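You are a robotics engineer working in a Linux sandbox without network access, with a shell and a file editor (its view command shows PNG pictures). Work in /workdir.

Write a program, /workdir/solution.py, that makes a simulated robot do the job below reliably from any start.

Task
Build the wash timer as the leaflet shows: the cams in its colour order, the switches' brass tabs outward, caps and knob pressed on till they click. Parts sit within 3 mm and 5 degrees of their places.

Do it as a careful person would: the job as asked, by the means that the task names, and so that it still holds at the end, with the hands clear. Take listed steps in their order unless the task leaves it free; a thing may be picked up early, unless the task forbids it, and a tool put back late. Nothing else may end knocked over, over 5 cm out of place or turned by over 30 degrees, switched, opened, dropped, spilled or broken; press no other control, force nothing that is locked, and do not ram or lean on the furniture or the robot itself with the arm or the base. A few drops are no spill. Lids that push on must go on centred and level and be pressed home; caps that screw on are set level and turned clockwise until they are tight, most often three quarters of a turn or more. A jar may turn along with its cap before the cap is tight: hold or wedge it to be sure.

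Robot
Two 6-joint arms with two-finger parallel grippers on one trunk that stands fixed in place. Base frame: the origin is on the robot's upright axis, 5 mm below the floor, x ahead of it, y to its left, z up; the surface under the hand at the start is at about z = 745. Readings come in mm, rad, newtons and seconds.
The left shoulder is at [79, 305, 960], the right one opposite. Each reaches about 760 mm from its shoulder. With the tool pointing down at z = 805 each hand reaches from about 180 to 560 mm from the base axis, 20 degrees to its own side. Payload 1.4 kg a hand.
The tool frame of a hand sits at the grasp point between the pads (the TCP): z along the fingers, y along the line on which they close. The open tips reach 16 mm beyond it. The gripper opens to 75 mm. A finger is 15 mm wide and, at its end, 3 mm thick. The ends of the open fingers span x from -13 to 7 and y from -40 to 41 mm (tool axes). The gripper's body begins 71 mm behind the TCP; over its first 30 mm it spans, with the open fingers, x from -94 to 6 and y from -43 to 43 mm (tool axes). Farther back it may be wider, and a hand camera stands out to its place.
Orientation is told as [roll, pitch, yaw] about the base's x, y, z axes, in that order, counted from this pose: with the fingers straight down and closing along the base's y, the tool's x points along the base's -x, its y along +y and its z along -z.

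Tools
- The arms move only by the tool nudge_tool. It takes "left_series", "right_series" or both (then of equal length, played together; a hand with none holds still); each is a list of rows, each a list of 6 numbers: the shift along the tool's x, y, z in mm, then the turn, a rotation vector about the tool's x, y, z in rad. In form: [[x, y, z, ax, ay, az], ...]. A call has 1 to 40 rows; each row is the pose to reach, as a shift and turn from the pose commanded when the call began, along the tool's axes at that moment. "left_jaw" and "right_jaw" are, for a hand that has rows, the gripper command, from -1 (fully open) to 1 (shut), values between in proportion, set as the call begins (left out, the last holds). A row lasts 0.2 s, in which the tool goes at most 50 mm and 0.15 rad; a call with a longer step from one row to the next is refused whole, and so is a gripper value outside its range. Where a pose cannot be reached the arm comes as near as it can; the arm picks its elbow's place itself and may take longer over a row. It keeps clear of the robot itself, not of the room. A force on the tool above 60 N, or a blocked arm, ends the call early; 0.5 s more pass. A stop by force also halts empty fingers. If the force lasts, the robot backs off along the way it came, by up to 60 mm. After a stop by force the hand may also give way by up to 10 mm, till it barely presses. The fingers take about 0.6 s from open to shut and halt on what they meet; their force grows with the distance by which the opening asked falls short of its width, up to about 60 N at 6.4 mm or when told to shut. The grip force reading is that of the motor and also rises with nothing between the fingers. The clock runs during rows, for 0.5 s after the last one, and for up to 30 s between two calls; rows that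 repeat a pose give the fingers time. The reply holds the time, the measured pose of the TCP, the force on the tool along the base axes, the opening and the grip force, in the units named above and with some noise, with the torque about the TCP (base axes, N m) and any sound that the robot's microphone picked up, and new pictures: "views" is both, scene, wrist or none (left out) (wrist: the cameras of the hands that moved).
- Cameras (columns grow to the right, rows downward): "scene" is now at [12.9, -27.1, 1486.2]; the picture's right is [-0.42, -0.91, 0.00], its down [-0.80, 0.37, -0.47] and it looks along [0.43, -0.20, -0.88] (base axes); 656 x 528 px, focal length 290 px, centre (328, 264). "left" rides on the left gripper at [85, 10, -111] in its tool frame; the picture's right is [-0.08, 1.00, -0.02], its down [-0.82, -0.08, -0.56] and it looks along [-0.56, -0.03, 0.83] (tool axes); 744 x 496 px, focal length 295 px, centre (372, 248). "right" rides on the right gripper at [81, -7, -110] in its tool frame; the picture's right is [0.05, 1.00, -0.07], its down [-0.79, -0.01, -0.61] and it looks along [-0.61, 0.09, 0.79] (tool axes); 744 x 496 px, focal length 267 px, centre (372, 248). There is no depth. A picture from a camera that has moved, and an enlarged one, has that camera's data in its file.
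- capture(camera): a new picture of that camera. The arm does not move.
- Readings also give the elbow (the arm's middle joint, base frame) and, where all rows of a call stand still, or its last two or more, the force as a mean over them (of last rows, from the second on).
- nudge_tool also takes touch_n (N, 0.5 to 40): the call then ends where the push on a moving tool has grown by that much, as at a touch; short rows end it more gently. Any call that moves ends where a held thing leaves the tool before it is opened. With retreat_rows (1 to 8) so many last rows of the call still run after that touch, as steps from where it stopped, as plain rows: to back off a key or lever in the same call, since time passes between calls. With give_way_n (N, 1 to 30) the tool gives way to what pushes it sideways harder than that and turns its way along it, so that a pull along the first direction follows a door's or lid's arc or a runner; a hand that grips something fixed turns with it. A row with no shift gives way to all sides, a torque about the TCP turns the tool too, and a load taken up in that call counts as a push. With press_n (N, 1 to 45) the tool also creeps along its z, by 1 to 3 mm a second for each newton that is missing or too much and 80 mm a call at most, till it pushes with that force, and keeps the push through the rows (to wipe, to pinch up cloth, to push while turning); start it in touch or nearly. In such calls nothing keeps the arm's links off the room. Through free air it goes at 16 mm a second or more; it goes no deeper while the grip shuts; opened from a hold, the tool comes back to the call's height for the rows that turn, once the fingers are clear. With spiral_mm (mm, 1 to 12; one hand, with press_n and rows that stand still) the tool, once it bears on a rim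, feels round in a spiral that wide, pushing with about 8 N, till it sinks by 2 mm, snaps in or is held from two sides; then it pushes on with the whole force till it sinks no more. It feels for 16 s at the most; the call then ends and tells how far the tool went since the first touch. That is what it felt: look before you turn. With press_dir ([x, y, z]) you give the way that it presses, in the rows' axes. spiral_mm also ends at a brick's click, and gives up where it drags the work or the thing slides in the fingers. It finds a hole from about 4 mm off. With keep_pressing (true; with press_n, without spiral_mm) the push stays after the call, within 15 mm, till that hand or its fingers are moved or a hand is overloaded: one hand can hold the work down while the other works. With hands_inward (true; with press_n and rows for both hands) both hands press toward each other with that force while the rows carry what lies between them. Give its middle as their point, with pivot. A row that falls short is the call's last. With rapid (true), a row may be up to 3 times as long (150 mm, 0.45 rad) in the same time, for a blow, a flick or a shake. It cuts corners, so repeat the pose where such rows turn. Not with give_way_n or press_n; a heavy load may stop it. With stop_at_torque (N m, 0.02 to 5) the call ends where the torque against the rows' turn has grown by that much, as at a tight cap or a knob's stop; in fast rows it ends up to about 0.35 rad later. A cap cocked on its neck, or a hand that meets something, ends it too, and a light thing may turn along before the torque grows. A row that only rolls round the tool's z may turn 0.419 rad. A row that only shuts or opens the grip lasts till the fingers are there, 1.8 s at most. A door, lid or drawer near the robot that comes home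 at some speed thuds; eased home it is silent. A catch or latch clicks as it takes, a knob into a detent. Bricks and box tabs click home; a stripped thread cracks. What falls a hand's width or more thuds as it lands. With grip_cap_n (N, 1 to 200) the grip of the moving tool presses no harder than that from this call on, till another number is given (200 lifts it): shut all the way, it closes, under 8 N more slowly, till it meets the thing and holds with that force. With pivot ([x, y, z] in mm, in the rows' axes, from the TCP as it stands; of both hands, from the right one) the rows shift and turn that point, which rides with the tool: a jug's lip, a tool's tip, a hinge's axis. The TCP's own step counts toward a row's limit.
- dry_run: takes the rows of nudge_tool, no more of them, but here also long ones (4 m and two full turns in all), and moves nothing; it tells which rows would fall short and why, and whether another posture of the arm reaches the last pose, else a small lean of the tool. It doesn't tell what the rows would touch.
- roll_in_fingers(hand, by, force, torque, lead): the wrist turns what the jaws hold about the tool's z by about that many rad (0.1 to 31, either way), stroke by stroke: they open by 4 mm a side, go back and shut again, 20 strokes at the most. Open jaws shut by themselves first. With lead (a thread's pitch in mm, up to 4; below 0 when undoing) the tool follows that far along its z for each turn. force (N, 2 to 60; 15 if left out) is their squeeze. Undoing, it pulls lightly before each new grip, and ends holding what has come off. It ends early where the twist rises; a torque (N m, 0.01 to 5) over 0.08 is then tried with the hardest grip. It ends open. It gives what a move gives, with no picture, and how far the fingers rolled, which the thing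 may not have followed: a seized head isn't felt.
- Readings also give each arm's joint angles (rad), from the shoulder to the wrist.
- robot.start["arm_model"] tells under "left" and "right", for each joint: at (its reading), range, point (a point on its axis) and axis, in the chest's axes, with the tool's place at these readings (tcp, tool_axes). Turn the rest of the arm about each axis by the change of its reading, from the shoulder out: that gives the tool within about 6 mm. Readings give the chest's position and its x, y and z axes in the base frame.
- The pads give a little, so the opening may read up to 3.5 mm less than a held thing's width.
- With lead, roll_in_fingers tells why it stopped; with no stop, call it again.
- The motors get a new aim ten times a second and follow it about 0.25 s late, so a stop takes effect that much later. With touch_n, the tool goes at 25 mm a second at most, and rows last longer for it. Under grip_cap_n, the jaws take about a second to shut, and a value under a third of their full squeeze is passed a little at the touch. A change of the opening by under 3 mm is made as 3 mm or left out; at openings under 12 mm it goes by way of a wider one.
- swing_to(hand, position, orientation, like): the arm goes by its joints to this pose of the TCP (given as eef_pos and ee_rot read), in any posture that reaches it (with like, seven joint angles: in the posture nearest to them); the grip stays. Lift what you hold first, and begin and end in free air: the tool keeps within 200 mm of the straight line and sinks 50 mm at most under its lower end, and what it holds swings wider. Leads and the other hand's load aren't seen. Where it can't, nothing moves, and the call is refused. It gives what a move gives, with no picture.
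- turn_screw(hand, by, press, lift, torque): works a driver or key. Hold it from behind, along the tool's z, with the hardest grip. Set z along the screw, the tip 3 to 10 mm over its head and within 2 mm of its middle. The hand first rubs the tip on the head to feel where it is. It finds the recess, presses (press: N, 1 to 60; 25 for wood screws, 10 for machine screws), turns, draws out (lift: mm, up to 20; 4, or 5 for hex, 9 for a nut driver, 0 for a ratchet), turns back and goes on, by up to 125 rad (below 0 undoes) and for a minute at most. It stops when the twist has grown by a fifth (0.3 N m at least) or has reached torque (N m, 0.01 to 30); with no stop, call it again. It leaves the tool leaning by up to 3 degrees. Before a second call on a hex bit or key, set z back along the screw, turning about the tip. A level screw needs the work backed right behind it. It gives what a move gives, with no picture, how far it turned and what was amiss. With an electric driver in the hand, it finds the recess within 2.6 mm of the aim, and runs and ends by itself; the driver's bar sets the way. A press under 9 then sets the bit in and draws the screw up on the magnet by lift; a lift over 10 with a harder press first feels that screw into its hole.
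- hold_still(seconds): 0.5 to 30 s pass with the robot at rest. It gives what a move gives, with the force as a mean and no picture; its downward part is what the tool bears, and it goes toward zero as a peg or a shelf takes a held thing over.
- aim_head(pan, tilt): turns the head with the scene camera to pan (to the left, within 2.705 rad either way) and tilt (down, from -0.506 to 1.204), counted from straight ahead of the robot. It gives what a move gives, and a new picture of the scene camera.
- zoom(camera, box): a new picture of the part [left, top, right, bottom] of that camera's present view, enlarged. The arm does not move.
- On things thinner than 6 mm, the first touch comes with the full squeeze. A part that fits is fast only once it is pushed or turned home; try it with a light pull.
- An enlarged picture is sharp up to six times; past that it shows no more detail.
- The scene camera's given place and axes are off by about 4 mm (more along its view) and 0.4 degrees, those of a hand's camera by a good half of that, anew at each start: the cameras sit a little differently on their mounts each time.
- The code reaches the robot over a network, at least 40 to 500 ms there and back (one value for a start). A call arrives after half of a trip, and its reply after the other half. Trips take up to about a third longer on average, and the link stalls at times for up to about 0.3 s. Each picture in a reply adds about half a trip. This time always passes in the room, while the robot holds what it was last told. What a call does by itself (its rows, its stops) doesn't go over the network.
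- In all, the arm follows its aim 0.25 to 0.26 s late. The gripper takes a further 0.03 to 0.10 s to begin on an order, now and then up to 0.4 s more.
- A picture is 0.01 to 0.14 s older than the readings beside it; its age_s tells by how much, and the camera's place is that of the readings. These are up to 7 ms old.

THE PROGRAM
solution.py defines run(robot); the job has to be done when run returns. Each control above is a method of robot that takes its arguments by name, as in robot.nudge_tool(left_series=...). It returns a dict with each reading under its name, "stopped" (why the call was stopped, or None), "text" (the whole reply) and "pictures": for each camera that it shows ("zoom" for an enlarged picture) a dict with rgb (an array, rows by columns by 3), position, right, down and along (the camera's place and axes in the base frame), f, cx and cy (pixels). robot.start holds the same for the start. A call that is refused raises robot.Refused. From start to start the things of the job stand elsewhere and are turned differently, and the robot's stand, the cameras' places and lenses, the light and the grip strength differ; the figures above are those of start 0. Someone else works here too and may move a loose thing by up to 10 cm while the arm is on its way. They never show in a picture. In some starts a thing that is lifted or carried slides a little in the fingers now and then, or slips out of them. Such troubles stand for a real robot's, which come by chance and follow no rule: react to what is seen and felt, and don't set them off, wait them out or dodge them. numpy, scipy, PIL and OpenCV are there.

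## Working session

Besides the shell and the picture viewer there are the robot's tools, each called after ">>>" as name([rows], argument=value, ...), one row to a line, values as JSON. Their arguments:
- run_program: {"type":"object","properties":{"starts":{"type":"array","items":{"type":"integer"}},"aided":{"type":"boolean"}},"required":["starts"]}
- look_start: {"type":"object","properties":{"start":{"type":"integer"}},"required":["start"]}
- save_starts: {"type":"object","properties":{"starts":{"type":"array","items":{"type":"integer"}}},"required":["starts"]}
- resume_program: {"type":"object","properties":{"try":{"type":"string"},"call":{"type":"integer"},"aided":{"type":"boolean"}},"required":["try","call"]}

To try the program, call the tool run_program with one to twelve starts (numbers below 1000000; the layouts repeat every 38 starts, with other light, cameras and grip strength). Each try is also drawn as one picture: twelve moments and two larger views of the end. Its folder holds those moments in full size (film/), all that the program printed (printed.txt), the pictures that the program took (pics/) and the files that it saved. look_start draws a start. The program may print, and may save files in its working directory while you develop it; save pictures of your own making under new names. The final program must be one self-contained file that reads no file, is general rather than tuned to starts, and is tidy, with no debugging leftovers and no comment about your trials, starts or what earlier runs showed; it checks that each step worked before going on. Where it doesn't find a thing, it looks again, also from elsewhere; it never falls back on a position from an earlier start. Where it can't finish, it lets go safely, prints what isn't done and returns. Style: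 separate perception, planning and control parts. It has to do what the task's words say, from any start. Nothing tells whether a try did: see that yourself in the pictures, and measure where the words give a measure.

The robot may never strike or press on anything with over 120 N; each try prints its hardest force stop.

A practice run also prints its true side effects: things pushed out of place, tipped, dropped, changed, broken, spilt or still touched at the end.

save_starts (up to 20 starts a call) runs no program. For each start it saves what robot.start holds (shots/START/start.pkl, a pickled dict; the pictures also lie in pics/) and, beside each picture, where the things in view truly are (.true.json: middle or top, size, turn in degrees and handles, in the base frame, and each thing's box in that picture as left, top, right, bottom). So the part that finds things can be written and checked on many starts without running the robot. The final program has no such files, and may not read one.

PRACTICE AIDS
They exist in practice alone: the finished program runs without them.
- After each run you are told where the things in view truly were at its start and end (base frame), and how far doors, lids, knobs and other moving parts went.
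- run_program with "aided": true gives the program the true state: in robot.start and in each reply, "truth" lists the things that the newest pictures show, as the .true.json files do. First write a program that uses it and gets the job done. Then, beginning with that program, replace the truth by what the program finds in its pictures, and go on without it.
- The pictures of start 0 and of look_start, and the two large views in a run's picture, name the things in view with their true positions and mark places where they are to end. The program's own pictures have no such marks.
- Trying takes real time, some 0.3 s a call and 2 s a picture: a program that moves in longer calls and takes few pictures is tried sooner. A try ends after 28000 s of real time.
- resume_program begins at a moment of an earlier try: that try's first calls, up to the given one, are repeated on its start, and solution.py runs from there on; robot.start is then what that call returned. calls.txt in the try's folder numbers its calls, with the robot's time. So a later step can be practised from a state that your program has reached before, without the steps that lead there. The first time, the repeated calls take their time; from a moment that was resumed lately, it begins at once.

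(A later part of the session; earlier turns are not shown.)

```bash
cd /workdir && wc -l src/*.py && cat dev/build.sh dev/hook.py dev/ed.py
```

```text
   219 src/10_geometry.py
   212 src/20_shapes.py
   225 src/30_vision.py
   240 src/40_finding.py
    48 src/45_arm_model.py
   130 src/47_looking.py
   532 src/50_planning.py
   195 src/60_control.py
   273 src/70_skills.py
   158 src/80_job.py
  2232 total
#!/bin/bash
# dev/build.sh [final] | dev/build.sh 'python lines appended'
cd /workdir
if [ "$1" = final ]; then cat src/*.py | grep -v '# DEV$' > solution.py
else (cat src/*.py; echo "DEV_STEPS=range(20);DEV_SKIP=0"; echo -e "$1"; cat dev/hook.py) > solution.py; fi
python3 -c "import solution" && wc -l solution.py


# ---- dev only
import pickle as _pickle, time as _time, traceback as _tb
np.set_printoptions(precision=2, suppress=True, linewidth=200)
_LOG=[];_N=[0,0];_T0=_time.time();_TXT=[];_LAST={}
def _fmt(v):
    if isinstance(v,np.ndarray): return '['+' '.join('%.1f'%x if abs(x)>=10 else '%.2f'%x for x in v.ravel())+']'
    return '%.2f'%v if isinstance(v,(float,np.floating)) else str(v)
def NOTE(tag,say=False,**k):
    _LOG.append(dict(tag=tag,n=_N[0],**{('count' if a=='n' else a):b for a,b in k.items()}))
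    if say:
        _TXT.append('%d %s '%(_N[0],tag)+' '.join(f'{a}={_fmt(b)}' for a,b in k.items()))
        if tag in('trouble',): print(_TXT[-1][:110])
def SHOW(tag,view,shape,match,**k):
    NOTE('show',what=tag,pic=_N[1],cam=view.pose,f=view.focal,c=view.centre,blockers=[np.float32(b) for b in view.blockers],pose=match.pose,score=match.score,**k)
    _TXT.append('%d   (%s pic %d score %.2f)'%(_N[0],tag,_N[1],match.score))
class _Proxy:
    def __init__(s,r): s._r=r;s.start=r.start;s.Refused=r.Refused
    def __getattr__(s,name):
        def f(**k):
            _N[0]+=1;r=getattr(s._r,name)(**k);_N[1]+=len(r.get('pictures') or {})
            e={a:b for a,b in r.items() if a not in('pictures','text')};e['pictures']={c:{a:b for a,b in p.items() if a!='rgb'} for c,p in (r.get('pictures') or {}).items()}
            if 'time' in r: _LAST.update(r)
            _LOG.append(dict(tag='call',n=_N[0],name=name,args={a:b for a,b in k.items() if 'series' not in a},reply=e,wall=_time.time()-_T0))
            odd=[l for l in r.get('text','').split('\n') if not l.startswith(('time','left','right','chest','head','taken')) or 'hand' in l.split(':')[0]]
            if odd and name not in('zoom','capture'): _TXT.append('%d TEXT %s'%(_N[0],' | '.join(odd)[:300]))
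            return r
        return f
_run=run
def run(robot):
    try: _run(_Proxy(robot))
    except BaseException: print(_tb.format_exc()[-700:])
    finally:
        print('calls',_N,'wall %.0f cpu %.0f sim %s'%(_time.time()-_T0,_time.process_time(),_LAST.get('time')))
        _pickle.dump(_LOG,open('log.pkl','wb'));open('notes.txt','w').write('\n'.join(_TXT)+'\n')
def sub(f,*pairs):
    import glob
    f=glob.glob(f'/workdir/src/{f}*')[0];s=open(f).read()
    for a,b in zip(pairs[::2],pairs[1::2]):
        if isinstance(a,tuple):
            i=s.index(a[0]);j=s.index(a[1],i) if a[1] else len(s);s=s[:i]+b+s[j:]
        else:
            assert a in s,(f,a);s=s.replace(a,b)
    open(f,'w').write(s)
```

```bash
cd /workdir && cat src/10_geometry.py src/20_shapes.py
```

```text
"""Builds the wash timer with two soft arms, a head camera and two hand cameras.

Lengths are in mm, angles in rad, forces in N. A pose is a 4 x 4 matrix in the base frame.
The file has five parts: geometry, perception, planning, control and the job itself.
"""
from collections import Counter
from dataclasses import dataclass, field, replace
from functools import cache
from itertools import product

import cv2
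import numpy as np
from scipy import fft
from scipy.optimize import least_squares, linear_sum_assignment
from scipy.spatial import ConvexHull
from scipy.spatial.transform import Rotation

# ==================================================================================================
# GEOMETRY
# ==================================================================================================

DEG = np.pi / 180
UP = np.array([0.0, 0.0, 1.0])
SIDES = ("left", "right")
SHOULDERS = {"left": np.array([60.0, 300.0, 960.0]), "right": np.array([60.0, -300.0, 960.0])}


class Trouble(Exception):
    """A step did not work out."""


def rot_x(angle):
    c, s = np.cos(angle), np.sin(angle)
    return np.array([[1, 0, 0], [0, c, -s], [0, s, c]])


def rot_y(angle):
    c, s = np.cos(angle), np.sin(angle)
    return np.array([[c, 0, s], [0, 1, 0], [-s, 0, c]])


def rot_z(angle):
    c, s = np.cos(angle), np.sin(angle)
    return np.array([[c, -s, 0], [s, c, 0], [0, 0, 1]])


def to_rotvec(rotation):
    return Rotation.from_matrix(rotation).as_rotvec()


def from_rotvec(vector):
    return cv2.Rodrigues(np.array(vector, float))[0]


def make_pose(rotation, position=(0, 0, 0)):
    pose = np.eye(4)
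    pose[:3, :3], pose[:3, 3] = rotation, position
    return pose


def level_pose(x, y, z, yaw=0.0):
    return make_pose(rot_z(yaw), (x, y, z))


def shifted(pose, shift):
    return make_pose(pose[:3, :3], pose[:3, 3] + shift)


def raised(pose, height):
    return shifted(pose, UP * height)


def turned(pose, rotvec, pivot):
    rotation = from_rotvec(rotvec)
    return make_pose(rotation, pivot - rotation @ pivot) @ pose


def invert(pose):
    return make_pose(pose[:3, :3].T, -pose[:3, :3].T @ pose[:3, 3])


def apply(pose, points):
    return np.asarray(points, float) @ pose[:3, :3].T + pose[:3, 3]


def difference(pose, other):
    """Shift and turn that lead from other to pose, in base axes."""
    return np.r_[pose[:3, 3] - other[:3, 3], to_rotvec(pose[:3, :3] @ other[:3, :3].T)]


def yaw_of(pose):
    return np.arctan2(pose[1, 0], pose[0, 0])


def lean_of(pose):
    return np.arccos(np.clip(pose[2, 2], -1, 1))


def levelled(pose):
    return level_pose(*pose[:3, 3], yaw_of(pose))


def wrap(angle, period=2 * np.pi):
    return (angle + period / 2) % period - period / 2


def length(vectors):
    return np.linalg.norm(vectors, axis=-1)


def unit(vectors):
    return vectors / np.maximum(length(vectors), 1e-12)[..., None]


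def polar(radius, angle):
    return np.stack([radius * np.cos(angle), radius * np.sin(angle)], -1)


def at_height(points, z):
    points = np.asarray(points, float)
    return np.concatenate([points, np.full((*points.shape[:-1], 1), float(z))], -1)


def outline_of(points):
    """The convex outline of points as seen from above."""
    return cv2.convexHull(np.float32(points)[:, :2].copy())[:, 0].astype(float)


def hull_planes(points):
    """A convex solid as rows (normal, offset): inside is where normal . p <= offset."""
    equations = np.unique(ConvexHull(points).equations.round(5), axis=0)
    return equations * [1, 1, 1, -1]


def moved_planes(pose, planes):
    normals = planes[:, :3] @ pose[:3, :3].T
    return np.c_[normals, planes[:, 3] + normals @ pose[:3, 3]]


def hidden_by(planes, points, eye):
    """Which points cannot be seen from the eye because the convex solid is in the way."""
    room = planes[:, 3] - points @ planes[:, :3].T
    slope = (eye - points) @ planes[:, :3].T
    cut = room / np.where(np.abs(slope) < 1e-9, 1e-9, slope)
    return np.where(slope < 0, cut, 0).max(1).clip(0) < np.where(slope >= 0, cut, 1).min(1)


class Kinematics:
    """The six joints of one arm."""

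    LOW = np.array([-2.583, -1.536, 0.035, -1.536, 0.035, -2.059])
    HIGH = np.array([3.019, 2.059, 3.054, 1.536, 3.107, 2.059])
    UPPER_ARM, WRIST, SHOULDER_OFFSET = 264.0, 74.0, 20.0
    FOREARM = np.array([-60.0, 0.0, 245.0])
    ELBOW_OFFSET, LEAST_ELBOW = np.arctan2(60, 245), 0.47
    TOOL = np.array([44.0, 0.0, 166.3])

    def __init__(self, side):
        self.sign = 1 if side == "right" else -1
        self.shoulder = SHOULDERS[side]

    def chain(self, joints):
        """A point on each joint's axis, the axes, and the pose of the tool."""
        rotation = rot_z(self.sign * joints[0])
        point = self.shoulder + rotation[:, 0] * self.SHOULDER_OFFSET
        points, axes = [self.shoulder], [UP * self.sign]
        for angle, link in zip(joints[1:4], (UP * self.UPPER_ARM, self.FOREARM, UP * self.WRIST)):
            points.append(point)
            axes.append(rotation[:, 1])
            rotation = rotation @ rot_y(angle)
            point = point + rotation @ link
        rotation = rotation @ rot_x(self.sign * (joints[4] - np.pi / 2))
        points += [point, point]
        axes += [self.sign * rotation[:, 0], self.sign * rotation[:, 2]]
        rotation = rotation @ rot_z(self.sign * joints[5])
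        return np.array(points), np.array(axes), make_pose(rotation, point + rotation @ self.TOOL)

    def forward(self, joints):
        return self.chain(joints)[2]

    def jacobian(self, joints, point):
        """Shift of a point (given in the tool frame) and turn of the tool, per joint angle."""
        points, axes, tool = self.chain(joints)
        return np.c_[np.cross(axes, apply(tool, point) - points), axes].T

    def weight_torques(self, joints):
        """Roughly what the arm's own weight puts on each joint, in N m."""
        points, axes, tool = self.chain(joints)
        centres = np.vstack([(points[1:5] + points[2:6]) / 2, points[5] + 75 * tool[:3, 2]])
        weights = np.array([14.4, 9.6, 4.6, 3.9, 6.9]) * np.triu(np.ones((6, 5)), -1)
        levers = (weights @ centres - weights.sum(1)[:, None] * points) / 1000
        return levers[:, 0] * axes[:, 1] - levers[:, 1] * axes[:, 0]

    def inverse(self, pose):
        """Joint angles for a pose of the tool; the arm falls short where that is too far off."""
        wrist = pose[:3, 3] - pose[:3, :3] @ self.TOOL - self.shoulder
        swing = np.arctan2(wrist[1], wrist[0])
        rest = rot_z(-swing) @ pose[:3, :3]
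        pitch = np.arctan2(rest[0, 2], rest[2, 2]) % (2 * np.pi)
        rest = rot_y(-pitch) @ rest
        side = np.arctan2(-rest[1, 2], rest[2, 2])
        rest = rot_x(-side) @ rest
        out = np.hypot(*wrist[:2]) - self.SHOULDER_OFFSET - self.WRIST * np.sin(pitch)
        up = wrist[2] - self.WRIST * np.cos(pitch)
        upper, fore = self.UPPER_ARM, length(self.FOREARM)
        reach = upper**2 + fore**2 + 2 * upper * fore * np.cos(self.LEAST_ELBOW - self.ELBOW_OFFSET)
        out = min(out, np.sqrt(max(reach - up**2, 0)))
        bend = np.arccos(np.clip((out**2 + up**2 - upper**2 - fore**2) / (2 * upper * fore), -1, 1))
        lift = np.arctan2(out, up) - np.arctan2(fore * np.sin(bend), upper + fore * np.cos(bend))
        elbow = bend + self.ELBOW_OFFSET
        return np.array([self.sign * swing, lift, elbow, pitch - lift - elbow,
                         self.sign * side + np.pi / 2, self.sign * yaw_of(rest)])

    def margin(self, joints):
        """How far the joints are from their stops."""
        return min((joints - self.LOW).min(), (self.HIGH - joints).min())

    def clipped(self, joints, margin=2.5 * DEG):
        return np.clip(joints, self.LOW + margin, self.HIGH - margin)


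# ==================================================================================================
# PERCEPTION: the shapes of things
# ==================================================================================================

def circle(radius, x=0.0, y=0.0):
    return polar(radius, np.arange(48) * np.pi / 24) + [x, y]


def rectangle(x0, y0, x1, y1):
    return np.array([[x0, y0], [x1, y0], [x1, y1], [x0, y1]], float)


def flatted(radius, flat):
    """A circle with a flat on its -y side."""
    return np.maximum(circle(radius), [-radius, -flat])


def along_outline(outline, spacing):
    """Evenly spaced points on a closed outline, and its direction at them."""
    sides = np.roll(outline, -1, 0) - outline
    marks = np.r_[0, np.cumsum(length(sides))]
    count = max(8, round(marks[-1] / spacing))
    way = (np.arange(count) + 0.5) * marks[-1] / count
    index = np.searchsorted(marks, way) - 1
    directions = unit(sides)[index]
    return outline[index] + directions * (way - marks[index])[:, None], directions


class Prism:
    """An upright piece with a counter-clockwise outline; without height, a mark or a hole's rim.

    top, bottom and side tell how much the edges there count in a fit.
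    """

    def __init__(self, outline, z0, z1=None, spacing=2.0, top=1.0, bottom=0.0, side=0.0):
        self.outline, self.z0, self.z1 = outline, z0, z0 if z1 is None else z1
        self.top, self.bottom, self.side, self.spacing = top, bottom, side, spacing
        self.points, self.directions = along_outline(outline, spacing)
        self.planes = None
        if z1 is not None:
            normals = polar(1, np.arange(16) * np.pi / 8)
            walls = np.c_[at_height(normals, 0), (outline @ normals.T).max(0) + 0.7]
            self.planes = np.vstack([walls, [0, 0, 1, z1 - 0.2], [0, 0, -1, -z0 - 0.2]])

    def edges(self, eye):
        """Points, directions and weight of each edge that faces the eye."""
        if self.top:
            yield at_height(self.points, self.z1), at_height(self.directions, 0), self.top
        grazing = 0.15 * abs(eye[2] - self.z0)
        if self.bottom:
            sight = eye[:2] - self.points
            near = sight[:, 0] * self.directions[:, 1] - sight[:, 1] * self.directions[:, 0]
            near = near > grazing
            yield (at_height(self.points[near], self.z0), at_height(self.directions[near], 0),
                   self.bottom)
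        rays = self.outline - eye[:2]
        middle = rays.mean(0)
        if self.side and length(middle) > grazing + length(rays - middle).max():
            bearing = np.arctan2(rays @ [-middle[1], middle[0]], rays @ middle)
            heights = np.arange(self.z0 + self.spacing / 2, self.z1, self.spacing)
            for corner in self.outline[[bearing.argmin(), bearing.argmax()]]:
                points = np.c_[np.tile(corner, (len(heights), 1)), heights]
                yield points, np.tile(UP, (len(heights), 1)), self.side


def visible_edges(shape, eye):
    """Points, directions and weights of the edges of a list of prisms that the eye can see."""
    edges = [(*edge, index) for index, prism in enumerate(shape) for edge in prism.edges(eye)]
    points, directions = (np.vstack([edge[k] for edge in edges]) for k in (0, 1))
    weights, owners = (np.concatenate([[edge[k]] * len(edge[0]) for edge in edges]) for k in (2, 3))
    seen = np.ones(len(points), bool)
    for index, prism in enumerate(shape):
        if prism.planes is not None:
            seen &= (owners == index) | ~hidden_by(prism.planes, points, eye)
    return points[seen], directions[seen], weights[seen]


def face_edges(shape, z):
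    """Points and directions of the level edges at about one height."""
    prisms = [prism for prism in shape
              if prism.top and abs(prism.z1 - z) < 2.1 or prism.bottom and abs(prism.z0 - z) < 1]
    return (np.vstack([prism.points for prism in prisms]),
            np.vstack([prism.directions for prism in prisms]))


def solids_of(shape, pose):
    return [moved_planes(pose, prism.planes) for prism in shape if prism.planes is not None]


PLATE = 8.0                                       # thickness of all flat parts
DECK, PLINTH = 38.0, 46.0                         # heights on the gearbox
SHAFT_TOP, POST_TOP, PIN_TOP = 123.7, 114.3, 95.7
POST_X, PIN_X, PIN_Y = 88.0, 46.0, 13.0
PILLAR = 58.0
LABEL_FIELDS = [(-39 + 17.25 * k, -38.0) for k in range(6)]
NOTCHES = {                                       # from and to, in degrees round each cam
    "red": [(23.5, 67.5), (203.5, 247.5)],
    "orange": [(63.5, 117.5), (193.5, 212.5), (313.5, 347.5)],
    "yellow": [(133.5, 257.5)],
    "green": [(33.5, 57.5), (163.5, 227.5)],
    "blue": [(3.5, 37.5), (113.5, 147.5), (303.5, 337.5)],
    "white": [(83.5, 187.5)],
}


def gearbox_shape():
    shape = [
        Prism(rectangle(-103.8, -49.3, 103.8, 49.3), 0, DECK - 0.6, 3.8, 0.2, 0.1),
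        Prism(flatted(4.95, 3.0), DECK, SHAFT_TOP - 1, 3.2, 0.3, 0.2, 1),
        Prism(flatted(4.2, 2.0), SHAFT_TOP, spacing=1.5, top=0.5),
        Prism(rectangle(34.1, -21.9, 57.6, 21.9), DECK, PLINTH - 0.5, 2.3, 1, 0.5),
        Prism(circle(18, -52, 26), DECK, 48.2, 2.2, 0, 0.5),
        Prism(circle(17, -52, 26), 49.2, spacing=2.2, top=0.5),
        Prism(rectangle(-75.1, -45.6, 75.1, -30.4), DECK + 0.1, spacing=3),
    ]
    for sign in (-1, 1):
        shape += [Prism(circle(3.96, sign * POST_X), DECK, POST_TOP - 1, 3.2, 0.3, 0.2, 1),
                  Prism(circle(2.85, sign * POST_X), POST_TOP, spacing=1.2),
                  Prism(circle(2.44, PIN_X, sign * PIN_Y), PLINTH, PIN_TOP - 1, 3.2, 0, 0, 1),
                  Prism(circle(1.55, PIN_X, sign * PIN_Y), PIN_TOP, spacing=1)]
        shape += [Prism(circle(3.1, sign * 96, y), DECK + 0.4, top=0.5) for y in (-40, 40)]
    return shape + [Prism(rectangle(x - 7.5, y - 6.05, x + 7.5, y + 6.05), DECK + 0.1,
                          spacing=3.3, top=0.5) for x, y in LABEL_FIELDS]


def keyed_hole():
    return Prism(flatted(5.36, 3.37), PLATE, spacing=0.9)


def cam_shape(notches):
    angles = np.arange(0.5, 360, 2)
    radius = np.full(len(angles), 23.0)
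    for start, end in notches:
        inside = (end - start) / 2 - np.abs(wrap(angles - (start + end) / 2, 360))
        radius -= 3 * np.clip(inside / 6 + 0.5, 0, 1)
    return [Prism(polar(radius, angles * DEG), 0, PLATE, 1.5, 1, 0.3), keyed_hole(),
            Prism(rectangle(-0.9, -18, 0.9, -6), PLATE + 0.1, spacing=1.2)]


def ratchet_shape():
    angles = (np.arange(30)[:, None] * 12 + [0.3, 10.5]).ravel() * DEG
    return [Prism(polar(np.tile([23.0, 25.0], 30), angles), 0, PLATE, 0.9, 1, 0.3), keyed_hole()]


def dial_shape():
    shape = [Prism(circle(28), 0, PLATE, 2, 1, 0.3), keyed_hole(),
             Prism(np.array([[0, -26.5], [3.3, -16.6], [-3.3, -16.6]]), PLATE)]
    for start in (0, 110, 190, 280):
        arc = np.linspace(start, start + 70, 16) * DEG
        shape.append(Prism(np.vstack([polar(25.8, arc), polar(18.2, arc[::-1])]), PLATE, spacing=3))
    return shape


def switch_shape():
    return ([Prism(rectangle(-11.7, -21.9, 11.7, 21.9), 0, PLATE - 0.1, 1.5, 1, 0.3)]
            + [Prism(circle(3.25, 0, y), PLATE, spacing=1) for y in (-PIN_Y, PIN_Y)]
            + [Prism(rectangle(11, y - 3, 20, y + 3), 4.5, spacing=1.5, top=0.3)
               for y in (-14, 0, 14)])


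def bridge_shape():
    return [Prism(rectangle(-102, -17, 102, 17), 0, PLATE, 3, 1, 0.3)] + [
        Prism(circle(radius, x), PLATE, spacing=1)
        for radius, x in ((5.1, -POST_X), (6.2, 0), (5.1, POST_X))]


def leaflet_panel(step):
    """Left, bottom, right and top of a step's panel, from the middle of the leaflet's foot."""
    row, column = divmod(step - 1, 5)
    return -202 + 80.8 * column, 182.7 - 87.3 * row, -121.2 + 80.8 * column, 270 - 87.3 * row


LEAFLET_LEAN = 60 * DEG
LEAFLET = [Prism(rectangle(-210, 0, 210, 297), 0, spacing=14)] + [
    Prism(rectangle(*leaflet_panel(step)), 0, spacing=14) for step in range(1, 16, 2)]
TRAY_FLOOR, TRAY_RIM = 4.0, 15.5
TRAY = Prism(rectangle(-132, -128, 132, 128), 0, TRAY_RIM, 5)
TRAY_PEGS = [circle(4.5, x, 89.5) for x in (-32.5, 22.5)]         # in the tray of the small parts


@dataclass(eq=False)
class Kind:
    """A sort of part. Its frame lies in its underside and is turned as the gearbox once fitted."""

    name: str
    shape: list
    height: float
    period: float                                 # turn after which it is the same; 0 if round
    count: int = 1


GEARBOX = Kind("gearbox", gearbox_shape(), DECK, 2 * np.pi)
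CAMS = {colour: Kind(f"{colour} cam", cam_shape(notches), PLATE, 2 * np.pi)
        for colour, notches in NOTCHES.items()}
RATCHET = Kind("ratchet wheel", ratchet_shape(), PLATE, 2 * np.pi)
DIAL = Kind("dial", dial_shape(), PLATE, 2 * np.pi)
SWITCH = Kind("switch", switch_shape(), PLATE, 2 * np.pi, 6)
BRIDGE = Kind("bridge", bridge_shape(), PLATE, np.pi)
SPACER = Kind("pillar", [Prism(circle(8), 0, PILLAR, 1.5, 1, 0.5, 0.5),
                         Prism(circle(4.45), PILLAR, spacing=1)], PILLAR, 0, 2)
CAP = Kind("cap", [Prism(circle(8), 0, 12, 1, 1, 1, 1)], 14, 0, 2)
KNOB = Kind("knob", [Prism(circle(14.6), 0, 11, 1.5, 0, 0.3),
                     Prism(circle(14.2), 11, 16.3, 1.5, 0.3),
                     Prism(circle(11), 18, spacing=1.2)], 18, 0)


def assembly_shape(seats):
    """The gearbox with the parts on it; of these only counts what they hide."""
    return GEARBOX.shape + [Prism(footprint(seat.kind, seat.pose), seat.z,
                                  seat.z + seat.kind.height + 0.5, top=0) for seat in seats]
```

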